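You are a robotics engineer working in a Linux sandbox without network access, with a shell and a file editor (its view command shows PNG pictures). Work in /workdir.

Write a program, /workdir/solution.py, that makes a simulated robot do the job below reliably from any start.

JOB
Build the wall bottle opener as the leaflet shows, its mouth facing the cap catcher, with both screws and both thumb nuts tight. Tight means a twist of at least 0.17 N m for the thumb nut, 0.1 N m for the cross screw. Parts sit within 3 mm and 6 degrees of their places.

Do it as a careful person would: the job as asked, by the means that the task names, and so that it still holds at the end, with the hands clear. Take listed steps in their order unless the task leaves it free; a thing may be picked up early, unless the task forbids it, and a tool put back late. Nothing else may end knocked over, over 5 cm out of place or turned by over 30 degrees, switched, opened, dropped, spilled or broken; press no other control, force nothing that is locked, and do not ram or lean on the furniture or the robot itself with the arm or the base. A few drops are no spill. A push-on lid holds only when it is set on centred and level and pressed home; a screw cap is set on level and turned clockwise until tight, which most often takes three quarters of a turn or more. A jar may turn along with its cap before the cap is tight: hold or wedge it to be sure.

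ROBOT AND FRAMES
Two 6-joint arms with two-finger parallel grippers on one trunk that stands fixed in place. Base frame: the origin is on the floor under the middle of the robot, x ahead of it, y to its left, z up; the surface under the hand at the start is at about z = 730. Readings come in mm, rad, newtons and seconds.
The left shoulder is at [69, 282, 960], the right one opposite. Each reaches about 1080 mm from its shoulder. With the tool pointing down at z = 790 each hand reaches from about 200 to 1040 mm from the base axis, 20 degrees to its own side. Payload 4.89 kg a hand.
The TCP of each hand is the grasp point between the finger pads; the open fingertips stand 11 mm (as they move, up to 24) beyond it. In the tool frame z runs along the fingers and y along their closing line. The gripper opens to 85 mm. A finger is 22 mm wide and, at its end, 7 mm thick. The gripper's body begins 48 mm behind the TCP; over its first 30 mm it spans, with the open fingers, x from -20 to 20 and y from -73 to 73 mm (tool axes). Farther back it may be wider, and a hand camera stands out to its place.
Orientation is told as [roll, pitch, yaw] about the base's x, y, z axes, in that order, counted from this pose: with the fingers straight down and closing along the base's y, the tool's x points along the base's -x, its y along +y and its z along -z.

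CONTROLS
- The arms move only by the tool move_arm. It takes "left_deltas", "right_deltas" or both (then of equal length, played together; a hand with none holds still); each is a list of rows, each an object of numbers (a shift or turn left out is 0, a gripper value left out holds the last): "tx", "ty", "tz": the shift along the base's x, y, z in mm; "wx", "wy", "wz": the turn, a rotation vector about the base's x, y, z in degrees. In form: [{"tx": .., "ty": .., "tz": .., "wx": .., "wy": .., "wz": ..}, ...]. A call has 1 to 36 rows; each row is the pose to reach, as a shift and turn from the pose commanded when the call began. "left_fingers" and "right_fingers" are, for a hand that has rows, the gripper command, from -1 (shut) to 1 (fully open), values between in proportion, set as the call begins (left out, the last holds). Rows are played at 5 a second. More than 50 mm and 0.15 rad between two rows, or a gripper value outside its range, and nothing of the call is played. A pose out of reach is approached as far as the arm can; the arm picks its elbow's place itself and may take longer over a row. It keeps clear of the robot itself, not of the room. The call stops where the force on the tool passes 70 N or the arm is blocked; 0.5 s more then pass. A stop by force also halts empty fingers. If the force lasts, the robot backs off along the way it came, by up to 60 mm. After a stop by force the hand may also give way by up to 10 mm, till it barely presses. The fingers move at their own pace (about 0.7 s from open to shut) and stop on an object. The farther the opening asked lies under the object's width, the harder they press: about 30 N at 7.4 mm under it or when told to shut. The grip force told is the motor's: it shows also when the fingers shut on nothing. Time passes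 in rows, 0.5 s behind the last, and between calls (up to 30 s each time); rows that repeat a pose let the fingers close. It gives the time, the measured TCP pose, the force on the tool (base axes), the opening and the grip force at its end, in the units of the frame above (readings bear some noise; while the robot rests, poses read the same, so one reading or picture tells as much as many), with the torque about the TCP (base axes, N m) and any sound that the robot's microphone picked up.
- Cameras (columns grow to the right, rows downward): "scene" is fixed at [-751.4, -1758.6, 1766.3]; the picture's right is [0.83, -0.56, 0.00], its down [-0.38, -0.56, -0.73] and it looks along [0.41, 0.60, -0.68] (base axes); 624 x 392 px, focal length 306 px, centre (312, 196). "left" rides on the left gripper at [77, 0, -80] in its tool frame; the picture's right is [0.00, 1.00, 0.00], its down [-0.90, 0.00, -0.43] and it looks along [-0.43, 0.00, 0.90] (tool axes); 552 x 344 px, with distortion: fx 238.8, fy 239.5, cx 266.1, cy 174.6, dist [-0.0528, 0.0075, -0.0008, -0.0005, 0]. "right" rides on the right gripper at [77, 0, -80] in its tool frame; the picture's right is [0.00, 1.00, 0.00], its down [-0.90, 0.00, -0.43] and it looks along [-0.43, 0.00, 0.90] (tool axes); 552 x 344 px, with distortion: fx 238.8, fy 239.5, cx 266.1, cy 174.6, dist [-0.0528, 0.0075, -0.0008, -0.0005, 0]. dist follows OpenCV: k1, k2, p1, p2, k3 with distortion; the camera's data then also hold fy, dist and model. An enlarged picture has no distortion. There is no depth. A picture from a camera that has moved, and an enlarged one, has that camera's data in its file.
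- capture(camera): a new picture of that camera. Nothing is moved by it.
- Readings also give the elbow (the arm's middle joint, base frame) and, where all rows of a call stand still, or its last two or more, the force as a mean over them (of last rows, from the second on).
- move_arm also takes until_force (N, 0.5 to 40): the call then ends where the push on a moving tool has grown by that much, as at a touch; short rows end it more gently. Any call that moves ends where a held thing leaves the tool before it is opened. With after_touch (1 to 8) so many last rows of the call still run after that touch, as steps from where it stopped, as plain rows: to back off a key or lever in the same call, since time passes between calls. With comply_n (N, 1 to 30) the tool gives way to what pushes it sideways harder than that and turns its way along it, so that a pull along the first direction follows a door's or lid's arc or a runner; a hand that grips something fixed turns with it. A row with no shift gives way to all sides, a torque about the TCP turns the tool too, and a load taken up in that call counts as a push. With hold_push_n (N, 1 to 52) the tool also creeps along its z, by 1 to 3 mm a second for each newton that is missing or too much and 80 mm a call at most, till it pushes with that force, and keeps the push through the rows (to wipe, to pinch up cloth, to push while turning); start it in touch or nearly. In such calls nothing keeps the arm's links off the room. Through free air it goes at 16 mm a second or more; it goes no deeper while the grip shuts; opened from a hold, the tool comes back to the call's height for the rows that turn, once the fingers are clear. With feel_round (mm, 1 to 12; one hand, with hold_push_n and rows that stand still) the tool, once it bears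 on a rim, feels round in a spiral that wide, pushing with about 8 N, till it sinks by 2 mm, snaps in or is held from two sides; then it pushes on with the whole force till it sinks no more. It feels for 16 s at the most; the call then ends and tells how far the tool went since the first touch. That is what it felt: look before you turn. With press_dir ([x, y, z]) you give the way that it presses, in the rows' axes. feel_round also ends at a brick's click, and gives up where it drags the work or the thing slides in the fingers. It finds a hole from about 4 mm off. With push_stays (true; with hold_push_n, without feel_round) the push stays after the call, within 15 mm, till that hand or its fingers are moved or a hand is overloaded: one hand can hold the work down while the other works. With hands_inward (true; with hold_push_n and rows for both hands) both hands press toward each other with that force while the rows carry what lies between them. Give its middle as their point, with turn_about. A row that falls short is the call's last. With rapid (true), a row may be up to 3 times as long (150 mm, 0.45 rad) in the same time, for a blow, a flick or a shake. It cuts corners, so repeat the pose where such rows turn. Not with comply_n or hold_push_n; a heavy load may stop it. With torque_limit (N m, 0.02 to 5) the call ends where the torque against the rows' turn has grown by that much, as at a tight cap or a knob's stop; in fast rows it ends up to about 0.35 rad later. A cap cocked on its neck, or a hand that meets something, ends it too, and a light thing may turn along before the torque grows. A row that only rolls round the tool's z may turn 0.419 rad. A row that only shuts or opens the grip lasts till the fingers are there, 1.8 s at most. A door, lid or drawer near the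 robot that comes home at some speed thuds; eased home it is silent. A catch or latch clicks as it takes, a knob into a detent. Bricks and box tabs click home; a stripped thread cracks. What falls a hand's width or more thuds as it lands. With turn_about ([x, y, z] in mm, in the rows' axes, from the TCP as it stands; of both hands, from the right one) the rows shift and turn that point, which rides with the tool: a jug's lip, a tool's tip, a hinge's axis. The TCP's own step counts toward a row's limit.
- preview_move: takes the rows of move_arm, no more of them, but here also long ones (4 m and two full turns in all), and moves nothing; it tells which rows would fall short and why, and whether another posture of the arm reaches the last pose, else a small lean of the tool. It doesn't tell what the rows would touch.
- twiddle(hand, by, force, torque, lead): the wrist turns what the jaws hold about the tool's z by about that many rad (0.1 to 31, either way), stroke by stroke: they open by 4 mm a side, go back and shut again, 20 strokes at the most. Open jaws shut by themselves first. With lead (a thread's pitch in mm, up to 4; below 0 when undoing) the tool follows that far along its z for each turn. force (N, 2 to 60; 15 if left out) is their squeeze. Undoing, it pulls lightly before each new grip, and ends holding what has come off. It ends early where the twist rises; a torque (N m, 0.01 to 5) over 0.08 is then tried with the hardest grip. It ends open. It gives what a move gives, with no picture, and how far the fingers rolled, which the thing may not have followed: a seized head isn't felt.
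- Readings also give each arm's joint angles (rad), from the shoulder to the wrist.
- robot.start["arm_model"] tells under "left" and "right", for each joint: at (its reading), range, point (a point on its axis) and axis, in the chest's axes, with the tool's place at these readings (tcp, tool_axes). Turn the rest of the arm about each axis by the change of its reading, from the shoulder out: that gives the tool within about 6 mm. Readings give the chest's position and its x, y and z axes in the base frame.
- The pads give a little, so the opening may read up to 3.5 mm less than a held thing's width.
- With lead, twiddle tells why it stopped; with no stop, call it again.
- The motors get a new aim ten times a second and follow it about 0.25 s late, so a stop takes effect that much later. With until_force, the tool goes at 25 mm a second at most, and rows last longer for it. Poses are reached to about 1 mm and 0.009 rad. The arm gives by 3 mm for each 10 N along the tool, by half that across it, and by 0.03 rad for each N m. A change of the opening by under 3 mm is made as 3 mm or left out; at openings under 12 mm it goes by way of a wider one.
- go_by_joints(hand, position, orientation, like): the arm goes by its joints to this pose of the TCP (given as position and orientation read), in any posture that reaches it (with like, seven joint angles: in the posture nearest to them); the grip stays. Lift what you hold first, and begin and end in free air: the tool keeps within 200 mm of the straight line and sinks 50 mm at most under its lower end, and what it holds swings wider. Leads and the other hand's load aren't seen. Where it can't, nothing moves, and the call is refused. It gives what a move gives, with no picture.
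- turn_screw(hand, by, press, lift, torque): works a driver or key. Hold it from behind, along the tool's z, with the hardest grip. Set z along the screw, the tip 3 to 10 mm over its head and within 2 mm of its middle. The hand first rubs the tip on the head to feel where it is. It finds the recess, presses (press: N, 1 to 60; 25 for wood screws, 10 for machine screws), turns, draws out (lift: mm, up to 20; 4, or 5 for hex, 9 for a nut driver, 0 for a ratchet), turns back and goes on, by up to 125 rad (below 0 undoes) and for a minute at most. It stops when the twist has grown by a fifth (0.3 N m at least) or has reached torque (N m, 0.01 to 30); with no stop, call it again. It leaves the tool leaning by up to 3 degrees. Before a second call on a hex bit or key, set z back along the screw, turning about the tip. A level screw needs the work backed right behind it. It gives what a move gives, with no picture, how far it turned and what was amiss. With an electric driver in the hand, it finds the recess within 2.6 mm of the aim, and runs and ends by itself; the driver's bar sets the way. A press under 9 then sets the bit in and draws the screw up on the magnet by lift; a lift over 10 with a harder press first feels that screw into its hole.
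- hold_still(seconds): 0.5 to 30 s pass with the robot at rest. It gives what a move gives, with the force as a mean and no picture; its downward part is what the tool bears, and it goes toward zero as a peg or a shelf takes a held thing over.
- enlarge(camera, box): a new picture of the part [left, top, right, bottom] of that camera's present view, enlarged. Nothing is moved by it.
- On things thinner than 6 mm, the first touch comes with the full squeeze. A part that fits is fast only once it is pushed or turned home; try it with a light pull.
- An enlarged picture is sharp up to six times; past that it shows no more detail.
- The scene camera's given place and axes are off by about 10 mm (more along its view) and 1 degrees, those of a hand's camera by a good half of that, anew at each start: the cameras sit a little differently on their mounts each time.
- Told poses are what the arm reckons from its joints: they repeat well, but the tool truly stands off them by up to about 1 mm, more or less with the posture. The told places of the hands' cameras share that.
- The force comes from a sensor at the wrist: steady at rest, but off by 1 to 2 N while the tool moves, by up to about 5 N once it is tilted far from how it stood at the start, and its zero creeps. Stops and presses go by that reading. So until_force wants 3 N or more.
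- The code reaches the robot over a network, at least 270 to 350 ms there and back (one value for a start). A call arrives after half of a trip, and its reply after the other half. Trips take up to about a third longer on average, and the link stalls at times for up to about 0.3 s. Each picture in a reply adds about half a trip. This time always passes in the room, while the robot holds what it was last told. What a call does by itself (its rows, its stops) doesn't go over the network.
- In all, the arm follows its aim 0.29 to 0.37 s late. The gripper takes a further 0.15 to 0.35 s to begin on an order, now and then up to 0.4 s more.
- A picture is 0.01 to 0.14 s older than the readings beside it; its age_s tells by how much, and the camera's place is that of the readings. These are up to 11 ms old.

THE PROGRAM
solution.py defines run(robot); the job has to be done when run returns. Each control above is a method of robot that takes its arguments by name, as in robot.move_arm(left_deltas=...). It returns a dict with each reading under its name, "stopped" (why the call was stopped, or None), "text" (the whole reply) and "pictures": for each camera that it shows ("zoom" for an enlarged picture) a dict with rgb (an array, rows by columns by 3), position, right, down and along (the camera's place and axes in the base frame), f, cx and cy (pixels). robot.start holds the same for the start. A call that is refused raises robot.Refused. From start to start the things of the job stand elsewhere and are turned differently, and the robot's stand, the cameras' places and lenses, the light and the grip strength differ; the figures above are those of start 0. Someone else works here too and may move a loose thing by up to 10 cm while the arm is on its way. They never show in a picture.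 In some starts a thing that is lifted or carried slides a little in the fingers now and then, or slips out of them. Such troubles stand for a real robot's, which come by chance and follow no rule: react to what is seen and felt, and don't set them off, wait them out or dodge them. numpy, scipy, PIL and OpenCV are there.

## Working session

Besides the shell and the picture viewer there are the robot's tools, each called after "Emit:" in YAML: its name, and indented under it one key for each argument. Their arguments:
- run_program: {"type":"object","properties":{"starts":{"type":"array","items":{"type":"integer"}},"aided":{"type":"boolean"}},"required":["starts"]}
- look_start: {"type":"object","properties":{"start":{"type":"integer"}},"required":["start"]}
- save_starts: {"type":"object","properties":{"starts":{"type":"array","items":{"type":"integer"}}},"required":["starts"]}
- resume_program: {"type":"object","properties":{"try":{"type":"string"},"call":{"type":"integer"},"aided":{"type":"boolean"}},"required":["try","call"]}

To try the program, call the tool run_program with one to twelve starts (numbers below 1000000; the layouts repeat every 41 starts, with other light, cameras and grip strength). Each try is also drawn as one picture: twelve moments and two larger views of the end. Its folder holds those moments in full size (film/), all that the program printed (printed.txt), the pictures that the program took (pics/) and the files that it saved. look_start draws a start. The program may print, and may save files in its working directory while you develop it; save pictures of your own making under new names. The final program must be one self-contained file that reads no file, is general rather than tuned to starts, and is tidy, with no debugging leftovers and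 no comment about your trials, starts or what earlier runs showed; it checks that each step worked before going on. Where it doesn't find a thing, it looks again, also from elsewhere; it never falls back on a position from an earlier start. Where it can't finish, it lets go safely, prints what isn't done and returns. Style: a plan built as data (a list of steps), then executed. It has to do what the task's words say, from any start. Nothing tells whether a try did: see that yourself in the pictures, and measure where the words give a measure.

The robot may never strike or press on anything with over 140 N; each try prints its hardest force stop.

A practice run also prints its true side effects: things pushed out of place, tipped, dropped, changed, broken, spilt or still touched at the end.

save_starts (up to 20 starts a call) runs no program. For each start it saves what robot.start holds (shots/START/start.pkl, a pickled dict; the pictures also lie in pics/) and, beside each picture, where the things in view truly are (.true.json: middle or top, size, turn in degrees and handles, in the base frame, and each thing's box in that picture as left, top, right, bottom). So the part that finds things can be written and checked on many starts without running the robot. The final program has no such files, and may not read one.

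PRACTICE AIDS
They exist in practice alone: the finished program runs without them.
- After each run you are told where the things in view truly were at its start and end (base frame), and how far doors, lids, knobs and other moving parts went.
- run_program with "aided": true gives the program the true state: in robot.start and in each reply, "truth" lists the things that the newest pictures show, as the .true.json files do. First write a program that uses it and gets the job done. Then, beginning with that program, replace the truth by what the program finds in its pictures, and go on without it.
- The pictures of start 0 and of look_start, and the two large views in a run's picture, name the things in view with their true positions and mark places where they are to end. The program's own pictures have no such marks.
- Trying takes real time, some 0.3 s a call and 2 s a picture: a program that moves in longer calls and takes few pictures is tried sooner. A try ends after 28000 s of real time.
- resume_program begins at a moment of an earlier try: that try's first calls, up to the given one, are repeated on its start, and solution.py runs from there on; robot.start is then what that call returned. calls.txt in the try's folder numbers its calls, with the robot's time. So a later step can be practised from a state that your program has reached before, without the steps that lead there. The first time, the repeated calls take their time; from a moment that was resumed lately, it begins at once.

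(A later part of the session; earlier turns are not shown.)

```bash
cd /workdir; cat src/c_view.py src/d_parts.py
```

```text
# ---------------------------------------------------------------------------------------------------------------------
# Pictures, and fitting known shapes to them
# ---------------------------------------------------------------------------------------------------------------------


def block(x, y, z):
    """A box as its low and its high corner, from its three ranges."""
    return np.array([sorted(x), sorted(y), sorted(z)], float).T


def hidden(points, eye, boxes):
    """Which points lie behind or in one of the boxes, seen from the eye."""
    out = np.zeros(len(points), bool)
    ray = points - eye
    ray = np.where(np.abs(ray) < 1e-9, 1e-9, ray)
    for low, high in boxes:
        a, b = (low - eye) / ray, (high - eye) / ray
        enter, leave = np.minimum(a, b).max(1), np.maximum(a, b).min(1)
        out |= (enter < leave) & (enter < 1) & (leave > 0)
    return out


def finger_boxes(opening, margin=0.0):
    """The fingers and their links, in the tool frame."""
    tip, m = fingertip(opening), margin
    boxes = [block((-20 - m, 20 + m), (-45 - m, 45 + m), (-80, -48 + m))]
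    for s in (-1, 1):
        inner = opening / 2 - m
        boxes += [block((-11 - m, 11 + m), (s * inner, s * (opening / 2 + 7.5 + m)), (tip - 38, tip + m)),
                  block((-8 - m, 8 + m), (s * inner, s * (opening / 2 + 14 + m)), (tip - 38, tip - 6 + m)),
                  block((-14 - m, 14 + m), (s * inner, s * (opening / 2 + 27 + m)), (-70, tip - 39 + m)),
                  block((-20 - m, 20 + m), (s * 0.3 * inner, s * (62 + 0.12 * opening + m)), (-80, tip - 56 + m))]
    return boxes


class View:
    """An undistorted picture with its camera's place and what stands in front of it."""

    def __init__(self, picture, tcp, lens_error, opening):
        self.rgb = picture["rgb"].astype(np.float32)
        self.f, self.middle = picture["f"], vec(picture["cx"], picture["cy"])
        axes = np.column_stack([picture["right"], picture["down"], picture["along"]])
        self.tool = pose(tcp, Rotation.from_matrix(axes).as_matrix() @ CAMERA_MOUNT[:3, :3].T)
        self.frame = self.tool @ CAMERA_MOUNT @ lens_error
        self.fingers = (self.tool, finger_boxes(opening, 1.0))
        self.screens = []
        self.tone = cv2.GaussianBlur(self.rgb + 25, (0, 0), 0.8)

    @property
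    def eye(self):
        return self.frame[:3, 3]

    def project(self, points):
        p = apply(inv(self.frame), points)
        return self.f * p[..., :2] / np.maximum(p[..., 2:], 1) + self.middle - 0.5

    def rays(self, pixels):
        xy = (np.asarray(pixels, float) + 0.5 - self.middle) / self.f
        return np.concatenate([xy, np.ones_like(xy[..., :1])], -1) @ self.frame[:3, :3].T

    def at_height(self, pixels, z):
        ray = self.rays(pixels)
        return self.eye + ray * (z - self.eye[2]) / ray[..., 2:]

    def scale(self, point):
        """Pixels for each mm at a point."""
        return self.f / apply(inv(self.frame), point)[..., 2]

    def sees(self, points, border=3):
        uv = self.project(points)
        seen = np.all((uv > border) & (uv < vec(*self.rgb.shape[1::-1]) - 1 - border), axis=1)
        for T, boxes in [self.fingers] + self.screens:
            seen &= ~hidden(apply(inv(T), points), apply(inv(T), self.eye), boxes)
        return seen

    def sample(self, image, uv):
        uv = uv.astype(np.float32)
        return cv2.remap(image, uv[..., 0], uv[..., 1], cv2.INTER_LINEAR, borderMode=cv2.BORDER_REPLICATE)

    def steps(self, uv, normal, reach):
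        """How strongly the colour changes along each normal, for offsets within the reach."""
        offsets = np.arange(-np.ceil(reach) - 1, np.ceil(reach) + 1.1, 0.5)
        line = uv[:, None] + normal[:, None] * offsets[None, :, None]
        tangent = normal[:, None, ::-1] * vec(1, -1)
        tones = sum(self.sample(self.tone, line + k * tangent) for k in (-1.5, 0, 1.5)) / 3
        change = (tones[:, 2:] - tones[:, :-2]) / ndimage.uniform_filter1d(tones, 25, axis=1, mode="nearest")[:, 1:-1]
        grey = change.mean(2, keepdims=True)
        return offsets[1:-1], np.sqrt(grey[..., 0] ** 2 + 6 * ((change - grey) ** 2).mean(2))


class Shape:
    """The edges of a rigid thing, in its own frame, and the boxes that hide them."""

    def __init__(self, bevel=0.0):
        self.bevel = bevel
        self.rows = np.zeros((0, 4, 3))
        self.boxes = []

    def line(self, a, b, face_a=Z, face_b=Z, spacing=2.5, inset=1.0):
        a, b = vec(*a), vec(*b)
        length = np.linalg.norm(b - a)
        at = np.linspace(inset, length - inset, max(2, int(length / spacing)))
        self.rows = np.r_[self.rows, [[a + s * unit(b - a), unit(b - a), face_a, face_b] for s in at]]

    def ring(self, centre, radius, count=20, face=Z):
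        spokes = [along(a) for a in np.arange(count) * 360 / count]
        self.rows = np.r_[self.rows, [[centre + radius * s, np.cross(Z, s), face, face] for s in spokes]]

    def rim(self, x, y, z):
        corners = [(x[0], y[0], z), (x[1], y[0], z), (x[1], y[1], z), (x[0], y[1], z)]
        for a, b in zip(corners, corners[1:] + corners[:1]):
            self.line(a, b)

    def solid(self, x, y, z, foot=True):
        """The twelve edges of a box, or the eight above its foot."""
        box = block(x, y, z)
        self.boxes.append(box + [[0.2], [-0.2]])
        for axis, i, j in itertools.product(range(3), (0, 1), (0, 1)):
            u, v = (axis + 1) % 3, (axis + 2) % 3
            a, b = box.copy()
            a[u] = b[u] = box[i, u]
            a[v] = b[v] = box[j, v]
            if foot or b[2] > box[0, 2]:
                self.line(a, b, np.eye(3)[u] * (2 * i - 1), np.eye(3)[v] * (2 * j - 1))

    def edges(self, eye):
        """The points and directions of the edges that show from an eye."""
        points, tangents, face_a, face_b = self.rows.transpose(1, 0, 2)
        a, b = dot(unit(eye - points), face_a), dot(unit(eye - points), face_b)
        shows = (np.maximum(a, b) > 0.05) & ~hidden(points, eye, self.boxes)
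        share = np.where(np.minimum(a, b) > 0, 0.5, (a > b) == (a + b > 0))[:, None]
        cut = self.bevel * (dot(face_a, face_b) < 0.5)[:, None] * (share * face_a + (1 - share) * face_b)
        return (points - cut)[shows], tangents[shows]


class Round:
    """The edges of a turned thing, from its outline: (radius, height) from the foot up. Rings are further circles, as
    (radius, height, the way their face looks)."""

    def __init__(self, outline, rings=(), spacing=1.0):
        self.outline, self.spacing = np.array(outline, float), spacing
        slope = unit(np.diff(self.outline, axis=0))
        self.normals = slope[:, ::-1] * vec(1, -1)
        circles = [(*self.outline[i + 1], self.normals[i], self.normals[i + 1])
                   for i in range(len(slope) - 1) if slope[i] @ slope[i + 1] < 0.85]
        circles += [(r, z, vec(*face), vec(*face)) for r, z, face in rings]
        self.rows = np.array([[r * s + z * Z, np.cross(Z, s), a[0] * s + a[1] * Z, b[0] * s + b[1] * Z]
                              for r, z, a, b in circles
                              for s in map(along, np.linspace(0, 360, max(10, int(6 * r / spacing)), endpoint=False))])

    def edges(self, eye):
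        points, tangents, face_a, face_b = self.rows.transpose(1, 0, 2)
        sight = unit(eye - points)
        shows = np.maximum(dot(sight, face_a), dot(sight, face_b)) > 0.05
        points, tangents = [points[shows]], [tangents[shows]]
        for a, b, (out, up) in zip(self.outline, self.outline[1:], self.normals):
            length = np.linalg.norm(b - a)
            cosine = (a[0] * out - (eye[2] - a[1]) * up) / max(out * np.hypot(*eye[:2]), 1e-9)
            if abs(cosine) < 1 and length > 1.5 * self.spacing:
                for sign in (-1, 1):
                    spoke = along(heading_of(eye) + sign * np.degrees(np.arccos(cosine)))
                    ends = np.array([r * spoke + z * Z for r, z in (a, b)])
                    count = int(length / self.spacing * 1.5)
                    points.append(ends[0] + np.outer((np.arange(count) + 0.5) / count, ends[1] - ends[0]))
                    tangents.append(np.tile(unit(ends[1] - ends[0]), (count, 1)))
        points, tangents = np.concatenate(points), np.concatenate(tangents)
        path = points[:, None] + unit(eye - points)[:, None] * (self.spacing * np.arange(1, 25))[:, None]
        radius = np.interp(path[..., 2], *self.outline.T[::-1], left=0, right=0)
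        shows = ~np.any(np.hypot(path[..., 0], path[..., 1]) < radius - 0.3, axis=1)
        return points[shows], tangents[shows]


def nudge(T, delta):
    return T @ pose(delta[:3], turn(delta[3:]))


def match_edges(view, shape, T, reach):
    """Finds the picture's edge across each edge point of the shape, within so many mm."""
    points, tangents = shape.edges(apply(inv(T), view.eye))
    seen = view.sees(apply(T, points))
    points, tangents = points[seen], tangents[seen]
    if len(points) == 0:
        return points, np.zeros((0, 2)), np.zeros(0), np.zeros(0)
    uv = view.project(apply(T, points))
    normal = unit(view.project(apply(T, points + 0.2 * tangents)) - uv)[:, ::-1] * vec(1, -1)
    reach = max(reach * view.scale(apply(T, points.mean(0))), 2.0)
    offsets, step = view.steps(uv, normal, reach)
    peaks = (step[:, 1:-1] >= step[:, :-2]) & (step[:, 1:-1] > step[:, 2:])
    worth = np.sqrt(step[:, 1:-1]) * peaks * np.exp(-(offsets[1:-1] / reach) ** 2)
    best, row = worth.argmax(1) + 1, np.arange(len(uv))
    before, peak, after = step[row, best - 1], step[row, best], step[row, best + 1]
    offset = offsets[best] + 0.25 * (after - before) / np.maximum(2 * peak - before - after, 1e-6)
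    weight = np.clip((peak - 0.012) / 0.05, 0, 1) * peaks[row, best - 1]
    return points, normal, (uv * normal).sum(1) + offset * (weight > 0), weight


@dataclass
class Fit:
    pose: np.ndarray
    support: float
    count: int


FLAT, LEVEL, FREE = (50, 50, 0, 0, 0, 50), (50, 50, 50, 0, 0, 50), (50,) * 6


def fit(views, shape, start, slack=FLAT, reaches=(5, 3, 2, 1, 0.7), about=None, lens_slack=(0,) * 6):
    """Moves a shape till its edges lie on the pictures' edges. Slack is the likely error of the start along and about
    the axes of a frame, the shape's own if none is given; with lens_slack the camera's place on its hand is found too."""
    about = start if about is None else about
    inner = inv(about) @ start
    sigma = vec(*slack, *lens_slack)
    free = np.flatnonzero(sigma)
    frames = [view.frame for view in views]
    delta = np.zeros(12)

    def placed(d):
        return nudge(about, d[:6]) @ inner

    def misses(d, matches):
        out, T = [], placed(d)
        for view, frame, (points, normal, target, _) in zip(views, frames, matches):
            view.frame = nudge(frame, d[6:]) if any(lens_slack) else frame
            out.append((view.project(apply(T, points)) * normal).sum(1) - target)
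        return np.concatenate(out)

    for reach in reaches:
        matches = [match_edges(view, shape, placed(delta), reach) for view in views]
        weight = np.concatenate([m[3] for m in matches])
        if len(weight) < 8:
            return Fit(start, 0.0, 0)
        pixel = np.concatenate([np.full(len(m[3]), view.scale(start[:3, 3])) for view, m in zip(views, matches)])
        slope = np.column_stack([misses(delta + 0.01 * np.eye(12)[i], matches) for i in free])
        miss = misses(delta, matches)
        slope = (slope - miss[:, None]) / 0.01
        change = np.zeros(len(free))
        for width in (1.0, 0.6, 0.4, 0.3, 0.3):
            trust = weight / (1 + ((miss + slope @ change) / np.maximum(width * reach * pixel, 0.5)) ** 2) ** 2
            trust /= np.maximum(pixel / 3, 1) ** 2
            normal_matrix = slope.T @ (slope * trust[:, None]) + np.diag(sigma[free] ** -2.0)
            change = -np.linalg.solve(normal_matrix, slope.T @ (trust * miss) + delta[free] / sigma[free] ** 2)
        delta[free] += change
        miss = misses(delta, matches)
    agrees = np.abs(miss) < np.maximum(0.5 * reaches[-1] * pixel, 0.9)
    return Fit(placed(delta), float(np.mean(agrees * np.minimum(2 * weight, 1))), len(miss))


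# ---------------------------------------------------------------------------------------------------------------------
# The parts. Each has its origin in the middle of its foot as it stands when fitted.
# ---------------------------------------------------------------------------------------------------------------------

BOARD_TOP, POCKET_FLOOR, GROOVE_FLOOR, NOTCH_FLOOR, SLAT_TOP, STUD_TOP = 20.0, 17.0, 14.0, 64.0, 76.0, 82.0
POCKET_X, SCREW_Y, SIDE_X, SIDE_Y, BOTTOM_X, STUDS_X = -75.0, 31.0, 92.0, 52.0, 130.0, (66.0, 118.0)
FLANGE, HOOD_Y = 4.0, 20.3
HOOD = [(-23, 4), (-16.5, 22), (-5.5, 28.5), (8, 32), (22, 30), (22, 4)]


def both(half):
    return -half, half


def board_shape():
    shape = Shape()
    shape.solid(both(150), both(65), (0, BOARD_TOP), foot=False)
    shape.rim((POCKET_X - 26.6, POCKET_X + 26.6), both(40.6), BOARD_TOP)
    for s in (-1, 1):
        shape.line((39.6, 57.4 * s, BOARD_TOP), (144.4, 57.4 * s, BOARD_TOP))
        shape.line((39.6, 46.6 * s, BOARD_TOP), (124, 46.6 * s, BOARD_TOP))
        shape.line((39.6, 46.6 * s, BOARD_TOP), (39.6, 57.4 * s, BOARD_TOP))
        shape.line((BOTTOM_X + 5.4 * s, -46, BOARD_TOP), (BOTTOM_X + 5.4 * s, 46, BOARD_TOP))
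        shape.ring(vec(POCKET_X, SCREW_Y * s, POCKET_FLOOR), 2.5, 12)
    for radius in (4.5, 8):
        shape.ring(vec(-131, 0, BOARD_TOP), radius)
    return shape


def opener_shape():
    shape = Shape()
    shape.solid(both(26), both(40), (0, FLANGE))
    shape.boxes += [block((-16, 21.5), both(HOOD_Y - 0.3), (3, 21)), block((-5, 21.5), both(HOOD_Y - 0.3), (3, 28))]
    faces = [unit(vec(a[1] - b[1], 0, b[0] - a[0])) for a, b in zip(HOOD, HOOD[1:])]
    for s in (-1, 1):
        shape.ring(vec(0, SCREW_Y * s, FLANGE), 3.4, 14)
        for a, b, face in zip(HOOD, HOOD[1:], faces):
            shape.line((a[0], HOOD_Y * s, a[1]), (b[0], HOOD_Y * s, b[1]), Y * s, face, inset=0.5)
        shape.line((-23, HOOD_Y * s, FLANGE), (22, HOOD_Y * s, FLANGE), Y * s, Y * s)
        shape.line((22, 17 * s, FLANGE), (22, 17 * s, 21.5), X, X)
    shape.line((22, -HOOD_Y, 30), (22, HOOD_Y, 30), X, Z)
    shape.line((22, -17, 21.5), (22, 17, 21.5), X, X)
    return shape


def side_shape():
    shape = Shape()
    shape.boxes.append(block(both(4.8), both(51.8), (0.2, 49.8)))
    outline = [(-52, 0), (-52, 56), (-43.5, 56), (-43.5, 50), (-8.5, 50), (-8.5, 56), (8.5, 56), (8.5, 50), (43.5, 50),
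               (43.5, 56), (52, 56), (52, 0), (-52, 0)]
    faces = [unit(vec(0, a[1] - b[1], b[0] - a[0])) for a, b in zip(outline, outline[1:])]
    for a, b, face, next_face in zip(outline, outline[1:], faces, faces[1:] + faces[:1]):
        shape.line((-5, *b), (5, *b), face, next_face, spacing=1.5)
        for s in (-1, 1):
            shape.line((5 * s, *a), (5 * s, *b), X * s, face)
    return shape


def plain_shape(x, y, z, hole=None):
    shape = Shape()
    shape.solid(both(x / 2), both(y / 2), (0, z))
    if hole:
        shape.ring(Z * z, hole / 2)
        shape.ring(Z * 0, hole / 2, face=-Z)
    return shape


SCREW_SHAPE = Round([(0, 0), (2.1, 0), (2.8, 1.4), (2.8, 10.7), (5.45, 10.7), (5.45, 13.7), (3.8, 15.2), (0, 15.2)],
                    spacing=0.5)
NUT_SHAPE = Round([(0, 0), (6.5, 0), (6.5, 5), (12.3, 5), (12.3, 14.5), (11.5, 15), (0, 15)],
                  [(3.3, 15, (0, 1)), (3.3, 0, (0, -1))])
DRIVER_SHAPE = Round([(0, 0), (0.8, 0), (2.8, 2.6), (2.9, 98), (8, 98), (12.4, 103), (12.5, 123), (15.6, 140), (16.3, 190),
                      (14.5, 198), (10, 202), (4, 204), (0, 204)],
                     [(2.9, 15, (1, 0)), (12.5, 123, (1, 0)), (16.3, 187, (1, 0))], spacing=1.5)


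@dataclass(eq=False)
class Grip:
    """The tool's pose in a thing's frame, the width that it pinches, and whether the thing can be fitted in this grip."""
    tool: np.ndarray
    width: float
    cost: float
    final: bool


def pinches(point, closing, approach, width, leans=(0,), spots=((0, 8),), cost=0.0, final=True):
    """Grips on a point, leaned about the closing line. A spot is where the point lies on the pads: how far toward
    their leading edge, and how far behind their tip."""
    grips = []
    for lean, (across, depth), flip in itertools.product(leans, spots, (1, -1)):
        z = turn(closing * lean) @ approach
        R = np.column_stack([np.cross(flip * closing, z), flip * closing, z])
        spot = vec(-across * flip * (np.sign(lean) or 1), 0, fingertip(width) - depth)
        grips.append(Grip(pose(vec(*point) - R @ spot, R), width, cost + abs(across) / 20, final))
    return grips


def half_turns(middle, *axes):
    return [np.eye(4)] + [pose(middle) @ pose(R=turn(180 * axis)) @ pose(-middle) for axis in axes]


def disc(radius, z):
    """Boxes that together make up a disc."""
    return [(flat(0, 0, 0, yaw), block(both(radius), both(0.42 * radius), z)) for yaw in (0, 45, 90, 135)]


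def upright(*boxes):
    return [(np.eye(4), box) for box in boxes]


@dataclass(eq=False)
class Kind:
    """Bulk is a list of (pose, box). Twins are the poses in which it is the same. Rests are its tilts, as rotation
    vectors, when laid on the table on the way."""
    name: str
    shape: object
    bulk: list
    grips: list = field(default_factory=list)
    twins: list = field(default_factory=lambda: [np.eye(4)])
    rests: list = field(default_factory=lambda: [Z * 0])

    def __post_init__(self):
        self.corners = np.concatenate([apply(T, list(itertools.product(*box.T))) for T, box in self.bulk])
        self.middle = (self.corners.min(0) + self.corners.max(0)) / 2
        self.radius = np.linalg.norm(self.corners - self.middle, axis=1).max()
        self.turned = isinstance(self.shape, Round)

    def lying(self, R, x, y, floor=TABLE):
        """Its pose with these axes, its middle over a point and its lowest point on the floor."""
        if self.turned:
            lowest = (self.shape.outline @ vec(-np.hypot(*R[2, :2]), R[2, 2])).min()
        else:
            lowest = (self.corners @ R[2]).min()
        return pose((*(vec(x, y) - R[:2] @ self.middle), floor - lowest), R)


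SPINS = [flat(0, 0, 0, yaw) for yaw in range(0, 360, 15)]
LEANS = (0, -15, 15, -30, 30, -42, 42)
SCREW_HEAD, SCREW_LENGTH, SCREW_TILT = 12.2, 15.2, 74.5

BOARD = Kind("backboard", board_shape(), upright(
    block(both(150), both(65), (0, BOARD_TOP)), *[block((x - 3, x + 3), both(3), (0, STUD_TOP)) for x in STUDS_X]))
OPENER = Kind("opener", opener_shape(),
              upright(block(both(26), both(40), (0, FLANGE)), block((-23, 22), both(HOOD_Y), (0, 22)),
                      block((-11, 22), both(HOOD_Y), (0, 32))),
              pinches((4, 0, 20), Y, -Z, 2 * HOOD_Y, LEANS, [(0, 9)])
              + pinches((0, 0, 3), X, -Z, 52, LEANS[1:], [(8.5, 1)], cost=2, final=False))
SIDE = Kind("side panel", side_shape(),
            upright(block(both(5), both(52), (0, 50)),
                    *[block(both(5), y, (0, 56)) for y in ((-52, -43.5), both(8.5), (43.5, 52))]),
            pinches((0, 0, 43), X, -Z, 10, LEANS, [(0, 12)]), half_turns(Z * 28, Z))
BOTTOM = Kind("bottom panel", plain_shape(10, 93, 49), upright(block(both(5), both(46.5), (0, 49))),
              pinches((0, 25, 39), X, -Z, 10, LEANS, [(0, 10)]) + pinches((0, -25, 39), X, -Z, 10, LEANS, [(0, 10)]),
              half_turns(Z * 24.5, X, Y, Z))
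SLAT = Kind("slat", plain_shape(34, 122, 12, hole=7), upright(block(both(17), both(61), (0, 12))),
            pinches((0, 0, 9), X, -Z, 34, spots=[(0, 3.5)])
            + [grip for y in (0, -30, 30)
               for grip in pinches((0, y, 8), X, -Z, 34, LEANS[1:], [(6, 3.5)], cost=0.5 + abs(y) / 50, final=False)]
            + [grip for y in (-30, 30) for grip in pinches((0, y, 9), X, -Z, 34, spots=[(0, 3.5)], cost=1)],
            half_turns(Z * 6, X, Y, Z))
SCREW = Kind("screw", SCREW_SHAPE, disc(3, (0, 11)) + disc(5.45, (10.7, SCREW_LENGTH)),
             pinches((0, 0, SCREW_HEAD), Y, -Z, 10.9, (14,), [(-7.2, 2.8)])
             + pinches((0, 0, SCREW_HEAD), Y, -Z, 10.9, (SCREW_TILT,), [(0, 4.3)], final=False)
             + pinches((0, 0, SCREW_HEAD), Y, -Z, 10.9, (30, 45, 60), [(-7.5, 3)], final=False)
             + pinches((0, 0, SCREW_HEAD), Y, -Z, 10.9, (90, 105, 118), [(7.5, 3)], final=False),
             SPINS, [Y * SCREW_TILT])
NUT = Kind("thumb nut", NUT_SHAPE, disc(6.5, (0, 5)) + disc(12.5, (5, 15)),
           pinches((0, 0, 10), Y, -Z, 25, spots=[(0, 5)])
           + pinches((0, 0, 10), Y, -Z, 25, range(15, 181, 15), [(0, 4), (-7, 3), (7, 3)], cost=0.3, final=False),
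           SPINS, [Y * 0, Y * 90])
DRIVER_COLLAR = pinches((0, 0, 113), Y, -Z, 25, (90, 75, 105, 60, 120), [(0, 6)])
DRIVER_HANDLE = pinches((0, 0, 166), Y, -Z, 32, (90, 75, 105, 60, 120), [(0, 8)])
DRIVER_BUTT = pinches((0, 0, 180), Y, -Z, 32, spots=[(0, 19)])
DRIVER = Kind("screwdriver", DRIVER_SHAPE, disc(3, (0, 98)) + disc(12.5, (98, 130)) + disc(16.3, (130, 204)),
              DRIVER_COLLAR + DRIVER_HANDLE, SPINS, [Y * 87.3])
RACK = Kind("panel rack", plain_shape(131, 70, 26), upright(block(both(65.5), both(35), (0, 26))))
SCREW_BLOCK = Kind("screw block", plain_shape(90, 40, 22), upright(block(both(45), both(20), (0, 22))))
NUT_BOARD = Kind("nut board", plain_shape(110, 50, 18), upright(block(both(55), both(25), (0, 26))))
LEAFLET = Kind("leaflet", None, [(pose(R=turn(Y * 20)), block((0, 6), both(212), (0, 295)))])
```

```bash
cd /workdir; cat src/e_plan.py src/g_bench.py
```

```text
# ---------------------------------------------------------------------------------------------------------------------
# Room for the arm, and the choice of grips
# ---------------------------------------------------------------------------------------------------------------------

MAP_CORNER, MAP_SIZE = vec(300, -800), (1000, 1600)


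@dataclass(eq=False)
class Thing:
    kind: Kind
    pose: np.ndarray
    place: np.ndarray = None

    @property
    def middle(self):
        return apply(self.pose, self.kind.middle)


def skin(box, spacing):
    """Points all over a box."""
    axes = [np.linspace(a, b, int(np.ceil((b - a) / spacing)) + 1) for a, b in box.T]
    points = np.array(list(itertools.product(*axes)))
    return points[np.any((points == box[0]) | (points == box[1]), axis=1)]


FINGER = np.r_[skin(block(both(11), (0, 7), (-7, 0)), 5), skin(block(both(11), (0, 14), (-38, -7)), 6)]
KNUCKLE = np.r_[skin(block(both(14), (0, 26), (-52, -39)), 13), skin(block(both(20), (0, 30), (-72, -58)), 14)]
BODY = np.concatenate(
    [skin(box, 18) for box in (block(both(20), both(68), (-98, -66)), block((-57, -30), both(18), (-125, -83)),
                               block((60, 99), both(14), (-118, -83)))]
    + [[39 * along(a) + z * Z for a in range(0, 360, 24) for z in range(-205, -99, 21)]])
BALL = 48 * unit(np.array([p for p in itertools.product((-1, 0, 1), (-1, 0, 1), (-1, 0)) if any(p)], float))


def carried(poses, points):
    return points @ np.swapaxes(poses[:, :3, :3], 1, 2) + poses[:, None, :3, 3]


class Relief:
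    """The height of everything on the table, mm by mm."""

    def __init__(self, things):
        self.heights = np.full(MAP_SIZE, TABLE, np.float32)
        self.widened = {0: self.heights}
        for thing in things:
            for T, box in thing.kind.bulk:
                self.add(thing.pose @ T, box)

    def add(self, T, box):
        corners = apply(T, list(itertools.product(*box.T)))[:, :2] - MAP_CORNER
        low, high = (np.clip(c, 0, MAP_SIZE).astype(int) for c in (corners.min(0), corners.max(0) + 2))
        x, y = np.mgrid[low[0]:high[0], low[1]:high[1]]
        feet = apply(inv(T), np.stack([x + MAP_CORNER[0], y + MAP_CORNER[1], 0 * x], -1))
        up = np.where(np.abs(T[2, :3]) < 1e-9, 1e-9, T[2, :3])
        a, b = (box[0] - feet) / up, (box[1] - feet) / up
        bottom, top = np.minimum(a, b).max(-1), np.maximum(a, b).min(-1)
        self.heights[x, y] = np.maximum(self.heights[x, y], np.where(top >= bottom, top, 0))

    def at(self, points, margin=0):
        """The greatest height within a margin of each point."""
        if margin not in self.widened:
            self.widened[margin] = cv2.dilate(
                self.heights, cv2.getStructuringElement(cv2.MORPH_ELLIPSE, (2 * margin + 1,) * 2))
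        cells = np.clip(np.round(points[..., :2] - MAP_CORNER), 0, np.subtract(MAP_SIZE, 1)).astype(int)
        return self.widened[margin][cells[..., 0], cells[..., 1]]

    def above(self, points, margin):
        return (points[..., 2] - self.at(points, margin)).min(-1)

    def room(self, hand, poses, width, opening, margin=1):
        """How far the hand could sink from each pose while its fingers are anywhere from a width to an opening."""
        def pair(points, span):
            points = points + vec(0, span / 2, fingertip(width))
            return np.r_[points, points * vec(1, -1, 1)]
        fingers = np.concatenate([pair(FINGER, span) for span in np.linspace(width, opening, 2 + int(opening - width) // 16)])
        middle, ahead, link = hand.wrist(poses)
        elbow_side = hand.sign * np.cross(Z, ahead)
        joints = np.stack([middle, middle - 50 * link] + [middle - 105 * link + s * elbow_side for s in (0, 45, 90, 135)], 1)
        return np.min([self.above(carried(poses, fingers), margin),
                       self.above(carried(poses, np.r_[pair(KNUCKLE, opening), BODY]), 8) - 4,
                       self.above((joints[:, :, None] + BALL).reshape(len(poses), -1, 3), 20) - 15], axis=0)

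    def shows(self, point, eye):
        path = point + np.outer(np.arange(4, 200, 2), unit(eye - point))
        return self.above(path, 0) > 0


def holds(relief, hand, T, kind, grips, hardness=1.0):
    """For each grip, the best tool pose for a thing at this pose, and its cost; that is infinite if none will do."""
    costs, best = np.full(len(grips), np.inf), np.zeros((len(grips), 4, 4))
    for i, grip in enumerate(grips):
        poses = T @ np.array(kind.twins) @ grip.tool
        poses = poses[(np.abs(poses[:, 2, 1]) < 0.27) & (poses[:, 2, 2] < -0.4)]
        poses = poses[hand.reaches(poses) & hand.reaches(poses + pose(Z * 70) - np.eye(4))] if len(poses) else poses
        poses = poses[relief.room(hand, poses, grip.width, grip.width + 6) > 0.3] if len(poses) else poses
        if len(poses):
            tight = relief.room(hand, poses, grip.width, grip.width + 9, margin=3) < 0
            cost = (hardness * (np.degrees(np.arccos(np.clip(-poses[:, 2, 2], -1, 1))) / 45) ** 2 + 10 * np.abs(poses[:, 2, 1])
                    + 0.8 * tight + 0.5 * ~hand.reaches(poses, 25) + 0.4 * (hand.roll(poses) / 170) ** 2)
            costs[i], best[i] = cost.min() + grip.cost / 2, poses[cost.argmin()]
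    return costs, best


@dataclass
class Leg:
    """One carry: by this hand in this grip, from one tool pose to another, where the thing then has its pose."""
    hand: Hand
    grip: Grip
    start: np.ndarray
    end: np.ndarray
    pose: np.ndarray
    last: bool


def next_leg(relief, hands, thing, goal, stops, hardness=2.0):
    """The first carry of the cheapest way to bring a thing to its goal, if need be by way of stops on the table."""
    kind, stop_cost = thing.kind, 2.5
    final = np.array([0 if grip.final else np.inf for grip in kind.grips])

    def table(T, hardness=1.0):
        costs, poses = zip(*[holds(relief, hand, T, kind, kind.grips, hardness) for hand in hands])
        return np.array(costs), np.array(poses)

    (first, starts), (last, ends) = table(thing.pose), table(goal, hardness)
    options = [(first + last + final, ends, goal, True)]
    if options[0][0].min() > (last + final).min() + stop_cost + 1.5:
        tables = [table(T) for T in stops]
        onward = np.array([(costs + last + final).min() for costs, _ in tables])
        between = np.array([[(a + b).min() for b, _ in tables] for a, _ in tables])
        for _ in range(2):
            onward = np.minimum(onward, (between + onward + stop_cost).min(1))
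        options += [(first + costs + stop_cost + rest, poses, T, False) for T, (costs, poses), rest in zip(stops, tables, onward)]
    costs, poses, T, is_last = min(options, key=lambda option: option[0].min())
    if np.isinf(costs.min()):
        raise Setback(f"there is no way to take the {kind.name}")
    h, g = np.unravel_index(costs.argmin(), costs.shape)
    return Leg(hands[h], kind.grips[g], starts[h, g], poses[h, g], T, is_last)


# ---------------------------------------------------------------------------------------------------------------------
# The bench: where things are, and how the hands look at them, take them and put them down
# ---------------------------------------------------------------------------------------------------------------------

MEETING = vec(600, 0, 980)


@dataclass
class Load:
    thing: Thing
    grip: Grip
    held: np.ndarray


def level(T):
    """The same pose of a turned thing, spun about its axis till its y is level."""
    axis = T[:3, 2]
    y = unit(np.cross(Z, axis)) if abs(axis[2]) < 0.999 else unit(np.cross(axis, X))
    return pose(T[:3, 3], np.column_stack([np.cross(y, axis), y, axis]))


def nearest_twin(kind, T, goal):
    """The pose that is the same as the goal for this kind and takes the least turn from a pose."""
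    if kind.turned:
        return pose(goal[:3, 3], swing(T[:3, 2], goal[:3, 2]) @ T[:3, :3])
    return min((goal @ twin for twin in kind.twins), key=lambda twin: gap(twin, T)[1])


class Bench:
    def __init__(self, robot):
        self.robot = robot
        self.hands = [Hand(robot, "left"), Hand(robot, "right")]
        self.things = []
        self.calibrated = False

    def all(self, kind):
        return [thing for thing in self.things if thing.kind is kind]

    @property
    def board(self):
        return self.all(BOARD)[0]

    def other(self, hand):
        return self.hands[hand is self.hands[0]]

    def update(self):
        """What is fitted goes with the board, and what is held with its hand."""
        for thing in self.things:
            if thing.place is not None:
                thing.pose = self.board.pose @ thing.place
        for hand in self.hands:
            if hand.load:
                hand.load.thing.pose = hand.pose @ hand.load.held

    def relief(self, *without):
        self.update()
        without += tuple(hand.load.thing for hand in self.hands if hand.load)
        return Relief([thing for thing in self.things if thing not in without])

    # Moving about

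    def lift_for(self, hand, poses, relief, opening):
        """How much higher than each pose the hand and its load have to be to pass over everything."""
        poses = np.array(poses)
        spans = sorted((hand.opening, hand.opening if opening is None else opening))
        room = relief.room(hand, poses, *spans, margin=8) - 12
        lowest = poses[:, 2, 3] + 24 * poses[:, 2, 2] - 11
        if hand.load:
            kind = hand.load.thing.kind
            points = carried(poses @ hand.load.held, np.concatenate([apply(T, skin(box, 9)) for T, box in kind.bulk]))
            room = np.minimum(room, relief.above(points, 8) - 12)
            lowest = np.minimum(lowest, points[..., 2].min(1))
        return -np.minimum(room, lowest - TABLE - 36)

    def travel(self, hand, goal, opening=None):
        """Goes up, across and down to a pose, no higher than is needed, while the other hand waits aside."""
        if gap(self.other(hand).aim, self.rest_pose(self.other(hand)))[0] > 10 and not self.other(hand).load:
            self.park(self.other(hand))
        self.cross(hand, goal, opening)

    def rest_pose(self, hand):
        return pose((450, 470 * hand.sign, 1000), tool_axes())

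    def park(self, hand):
        self.cross(hand, self.rest_pose(hand))

    def cross(self, hand, goal, opening=None):
        relief, start = self.relief(), hand.aim
        middle = (start[:3, 3] + goal[:3, 3]) / 2
        toward_base = unit((hand.base - middle) * vec(1, 1, 0))
        detours = [middle + toward_base * distance + Z * 40 for distance in (0, 100, 200, -100)]
        for via in [[]] + [[pose(p, tool_axes(hand.heading(p)))] for p in detours]:
            stages = [start] + via + [goal]
            line = [start] + [T for a, b in zip(stages, stages[1:]) for T in hand.between(a, b, 8, 4)]
            heights = np.array([T[2, 3] for T in line])
            lift = self.lift_for(hand, line, relief, opening)
            floor = (heights + lift)[lift > 0].max(initial=0)
            stages = [shifted(T, Z * max(0, floor - T[2, 3])) for T in stages]
            across = [T for a, b in zip(stages, stages[1:]) for T in hand.between(a, b)]
            if hand.reaches(np.array(across), -3).all():
                break
        else:
            raise Setback(f"the {hand.side} hand has no way there")
        rise = hand.between(start, stages[0], 20) + stages[:1] if gap(start, stages[0])[0] > 1 else []
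        sink = stages[-1:] * 2 + hand.between(stages[-1], goal, 20) if gap(goal, stages[-1])[0] > 1 else []
        if rise and opening is not None:
            hand.follow(rise)
            rise = []
        hand.follow(rise + across + sink, opening)

    # Looking

    def fit(self, thing, views, slack, reaches=(5, 3, 2, 1, 0.7), start=None, about=None, lens_slack=(0,) * 6):
        """Fits a thing to pictures, leaving out what other things hide. The slack counts about the base's axes through
        the thing's middle, unless a frame is given."""
        self.update()
        start = thing.pose if start is None else start
        middle = apply(start, thing.kind.middle)
        near = [other for other in self.things if other is not thing and other.kind is not LEAFLET
                and np.linalg.norm(other.middle - middle) < other.kind.radius + thing.kind.radius + 80]
        for view in views:
            view.screens = [(other.pose @ T, [box]) for other in near for T, box in other.kind.bulk]
            view.screens += [(hand.pose, finger_boxes(hand.opening, 3)) for hand in self.hands
                             if hand.load and hand.load.thing is thing and gap(hand.pose, view.tool)[0] > 5]
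        about = pose(middle) if about is None else about
        result = fit(views, thing.kind.shape, start, slack, reaches, about, lens_slack)
        DEV.fit(thing, views, start, result)  # DEV
        return result

    def vantages(self, hand, point, span, relief):
        """Tool poses from which the camera sees a point, the best first."""
        heading, found = hand.heading(point), []
        for yaw, lean, offset, extra in itertools.product(range(-135, 136, 45), (0, 15, 30, 42), (25, -20), (0, 45, 100)):
            R = tool_axes(heading + yaw, lean, heading)
            T = pose(point - R @ vec(offset, 0, 60 + 0.35 * span + extra), R)
            found.append((lean / 20 + abs(yaw) / 150 + extra / 40 + (offset < 0) / 2, T))
        poses = np.array([T for _, T in sorted(found, key=lambda pair: pair[0])])
        poses = poses[hand.reaches(poses, 5)]
        poses = poses[relief.room(hand, poses, 85, 85, margin=8) > 12] if len(poses) else poses
        return [T for T in poses if relief.shows(point, apply(T, CAMERA_MOUNT[:3, 3]))]

    def survey_spot(self, point, span, hand=None, without=()):
        """Two close pictures of a place, from two sides, and the hand that took them."""
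        relief = self.relief(*without)
        free = [hand] if hand else [h for h in self.hands if not h.load]
        for hand in sorted(free, key=lambda h: np.linalg.norm(point - h.base)):
            poses = self.vantages(hand, point, span, relief)
            sights = [apply(T, CAMERA_MOUNT[:3, 3]) - point for T in poses]
            if len(poses) > 1:
                second = next((T for T, s in zip(poses, sights) if angle_between(s, sights[0]) > 24), poses[-1])
                views = []
                for T in (second, poses[0]):
                    self.travel(hand, T, MAX_OPENING)
                    views.append(hand.look(point, span))
                return views, hand
        raise Setback("there is no place to look from")

    def inspect(self, thing, hand=None):
        """Looks closely at a loose thing and finds just how it lies."""
        span = 2 * thing.kind.radius + 40
        views, hand = self.survey_spot(thing.middle, span, hand, [thing])
        thing.pose = DEV.recognise(self, thing, views)  # DEV

    def calibrate(self, hand):
        """Finds how the camera sits on its hand, from pictures of the board from several sides."""
        middle = self.board.middle * vec(1, 1, 0) + Z * (TABLE + 150)
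        while not hand.reaches(pose(middle + Z * 90, tool_axes(hand.heading(middle))), 10):
            middle += 10 * unit((hand.base - middle) * vec(1, 1, 0))
        heading, views = hand.heading(middle), []
        for lift, yaw, lean in ((90, 0, 0), (0, -110, 0), (0, 0, 22), (0, 110, 0)):
            T = pose(middle + Z * lift - 2 * lean * along(heading), tool_axes(heading + yaw, lean, heading))
            self.travel(hand, T, MAX_OPENING)
            views.append(hand.look(apply(self.board.pose, Z * BOARD_TOP), 270))
        result = self.fit(self.board, views, LEVEL, (10, 8, 6, 4, 3, 2, 2, 1.5, 1, 0.7, 0.7), lens_slack=(6, 6, 6, .7, .7, .7))
        if result.support < 0.5:
            raise Setback("the board is not where it was seen")
        hand.lens_error = inv(views[0].tool @ CAMERA_MOUNT) @ views[0].frame
        offset = result.pose[:3, 3] - self.board.pose[:3, 3] if self.calibrated else Z * (result.pose[2, 3] - TABLE)
        hand.offset, hand.pose, hand.aim = hand.offset + offset, shifted(hand.pose, -offset), shifted(hand.aim, -offset)
        self.board.pose, self.calibrated = shifted(result.pose, -offset), True
        DEV.log("lens", hand.side, hand.lens_error[:3, 3], rotvec_of(hand.lens_error[:3, :3]), hand.offset)  # DEV

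    # Taking and putting down

    def free_spots(self, kind, count=3):
        """Places on the table that both hands reach and that have the most room round them."""
        taken = (self.relief(*self.all(kind)[:0]).heights > TABLE).astype(np.uint8)
        room = cv2.distanceTransform(1 - taken, cv2.DIST_L2, 3)
        spots = [vec(x, y) for x in range(500, 801, 20) for y in range(-380, 381, 20)]
        spots.sort(key=lambda p: -min(room[tuple((p - MAP_CORNER).astype(int))], 150) + 0.1 * np.linalg.norm(p - (600, 0)))
        chosen = []
        for p in spots:
            if room[tuple((p - MAP_CORNER).astype(int))] > kind.radius + 15 and all(np.linalg.norm(p - q) > 130 for q in chosen):
                chosen.append(p)
        return chosen[:count]

    def stops(self, kind):
        return [kind.lying(turn(Z * heading) @ turn(rest), *spot) for spot in self.free_spots(kind) for rest in kind.rests
                for heading in (range(0, 360, 45) if rest.any() or not kind.turned else [0])]

    def take(self, hand, thing, grip, tool):
        """Picks a thing up with the tool at this pose, after a last look at it from just above."""
        kind, relief = thing.kind, self.relief(thing)
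        tool_on_thing = inv(thing.pose) @ tool
        lift = max(self.lift_for(hand, [tool], self.relief(), MAX_OPENING)[0], 25)
        self.travel(hand, shifted(tool, Z * lift), MAX_OPENING)
        seen = self.fit(thing, [hand.look(thing.middle, 2 * kind.radius + 16)], (3, 3, 0.2, 0, 0, 5), (4, 2.5, 1.5, 1, 0.6))
        if seen.support < 0.3 or np.linalg.norm(apply(seen.pose, kind.middle) - thing.middle) > 5:
            raise Setback(f"the {kind.name} is not where it was seen")
        thing.pose = self.taken_from = seen.pose
        tool = seen.pose @ tool_on_thing
        opening = next((grip.width + spare for spare in (14, 10)
                        if relief.room(hand, tool[None], grip.width, grip.width + spare, margin=3)[0] > 0), grip.width + 6)
        hand.follow([shifted(tool, Z * lift)] * 4, opening)
        hand.settle(shifted(tool, Z * (lift - 10)))
        if hand.feel(Z * (tool[2, 3] - hand.pose[2, 3]), force=5, step=5):
            if hand.pose[2, 3] > tool[2, 3] + 3:
                raise Setback(f"the fingers met something above the {kind.name}")
            hand.move(shifted(hand.aim, Z * 1.0))
        self.grasp(hand, thing, grip)
        hand.move(shifted(hand.aim, Z * 25), step=10)
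        self.check_load(hand)

    def grasp(self, hand, thing, grip):
        """Shuts the fingers, which centre the thing between them."""
        hand.fingers(0)
        DEV.log("grasp", thing.kind.name, hand.side, "opening", hand.opening, "of", grip.width, "force", hand.force)  # DEV
        if abs(hand.opening + 1 - grip.width) > 3.2:
            hand.fingers(min(max(grip.width, hand.opening) + 8, MAX_OPENING))
            raise Setback(f"the fingers missed the {thing.kind.name}")
        held = inv(hand.pose) @ thing.pose
        ideal = min((inv(twin @ grip.tool) for twin in thing.kind.twins), key=lambda T: gap(T, held)[1])
        pinched = apply(inv(ideal), vec(0, 0, fingertip(grip.width) - 6))
        R = swing(held[:3, :3] @ ideal[1, :3], Y) @ held[:3, :3]
        hand.load = Load(thing, grip, pose(apply(held, pinched) * vec(1, 0, 1) - R @ pinched, R))
        thing.place = None

    def check_load(self, hand, view=None):
        """Makes sure that the hand still has its load, and finds how it sits in the fingers."""
        load = hand.load
        kind = load.thing.kind
        if hand.opening < load.grip.width - 4.5:
            hand.load = None
            raise Setback(f"the {kind.name} slipped out of the fingers")
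        self.update()
        view = view or hand.look(load.thing.middle, 2 * kind.radius + 10)
        pads = hand.pose @ pose(Z * (fingertip(load.grip.width) - 6))
        near = self.fit(load.thing, [view], (0.5, 0.5, 0.3, 0.5, 1, 0.5), (1, 0.7, 0.5, 0.5), about=pads)
        far = self.fit(load.thing, [view], (2, 0.5, 2, 0.7, 4, 0.7), (3, 2, 1.5, 1, 0.6, 0.5), about=pads)
        seen = far if far.support > near.support + 0.08 else near
        load.held = inv(hand.pose) @ seen.pose
        self.update()

    def let_go(self, hand, spare=8.0):
        load, hand.load = hand.load, None
        load.thing.pose = hand.pose @ load.held
        hand.fingers(load.grip.width + spare)
        hand.move(shifted(hand.aim, Z * 35), step=12)

    def lay(self, hand, T):
        """Puts the load down on the table at this pose."""
        tool = T @ inv(hand.load.held)
        self.travel(hand, shifted(tool, Z * 12))
        hand.feel(-Z * 16, force=3.5, step=3)
        self.let_go(hand)

    def fetch(self, thing, goal):
        """Takes a thing up in a grip in which it can be put at a goal, laying it down on the way if need be."""
        for _ in range(4):
            self.inspect(thing)
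            leg = next_leg(self.relief(thing), self.hands, thing, goal, self.stops(thing.kind))
            DEV.leg(thing, leg)  # DEV
            self.take(leg.hand, thing, leg.grip, leg.start)
            load = leg.hand.load
            load.held = load.held @ inv(nearest_twin(thing.kind, leg.end @ load.held, leg.pose)) @ leg.pose
            if leg.last:
                return leg.hand
            self.lay(leg.hand, leg.pose)
        raise Setback(f"the {thing.kind.name} would not come into a good grip")

    def hand_over(self, giver, choices):
        """Passes a load to the other hand in mid air, with the hands leaning toward each other. The choices are
        pairs of a grip and the taker's tool pose in the load's frame."""
        taker, load = self.other(giver), giver.load
        thing, options = load.thing, []
        for grip, on_thing in choices:
            facing = load.held @ on_thing
            down, across = unit(Z + facing[:3, 2]), unit(facing[:3, 2] - Z)
            R = np.column_stack([giver.sign * Y, -Z, -giver.sign * X]) @ np.array([across, down, np.cross(across, down)])
            giving = pose(MEETING, R)
            taking = giving @ facing
            if giver.reaches(giving) and taker.reaches(taking) and abs(facing[2, 2]) < 0.3:
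                options.append((max(abs(giver.roll(giving)), abs(taker.roll(taking))), giving, grip, on_thing))
        if not options:
            raise Setback(f"the hands cannot pass the {thing.kind.name}")
        _, giving, grip, on_thing = min(options, key=lambda option: option[0])
        self.travel(giver, giving)
        self.check_load(giver)
        back = pose(-Z * 85)
        self.cross(taker, thing.pose @ on_thing @ back, MAX_OPENING)
        taker.move(thing.pose @ on_thing @ pose(-Z * 20), step=15)
        view = taker.look(thing.middle, 1.5 * thing.kind.radius)
        seen = self.fit(thing, [view], (1.5, 1.5, 1, 0.7, 0.7, 0), (4, 3, 2, 1, 0.7), about=thing.pose @ pose(thing.kind.middle))
        taking = (seen.pose if seen.support > 0.3 else thing.pose) @ on_thing
        taker.move(taking, grip.width + 20, step=6)
        thing.pose = taking @ inv(on_thing)
        self.grasp(taker, thing, grip)
        giver.load = None
        giver.fingers(MAX_OPENING)
        giver.move(giver.aim @ back, step=20)
        self.park(giver)
        self.check_load(taker)
        return taker
```

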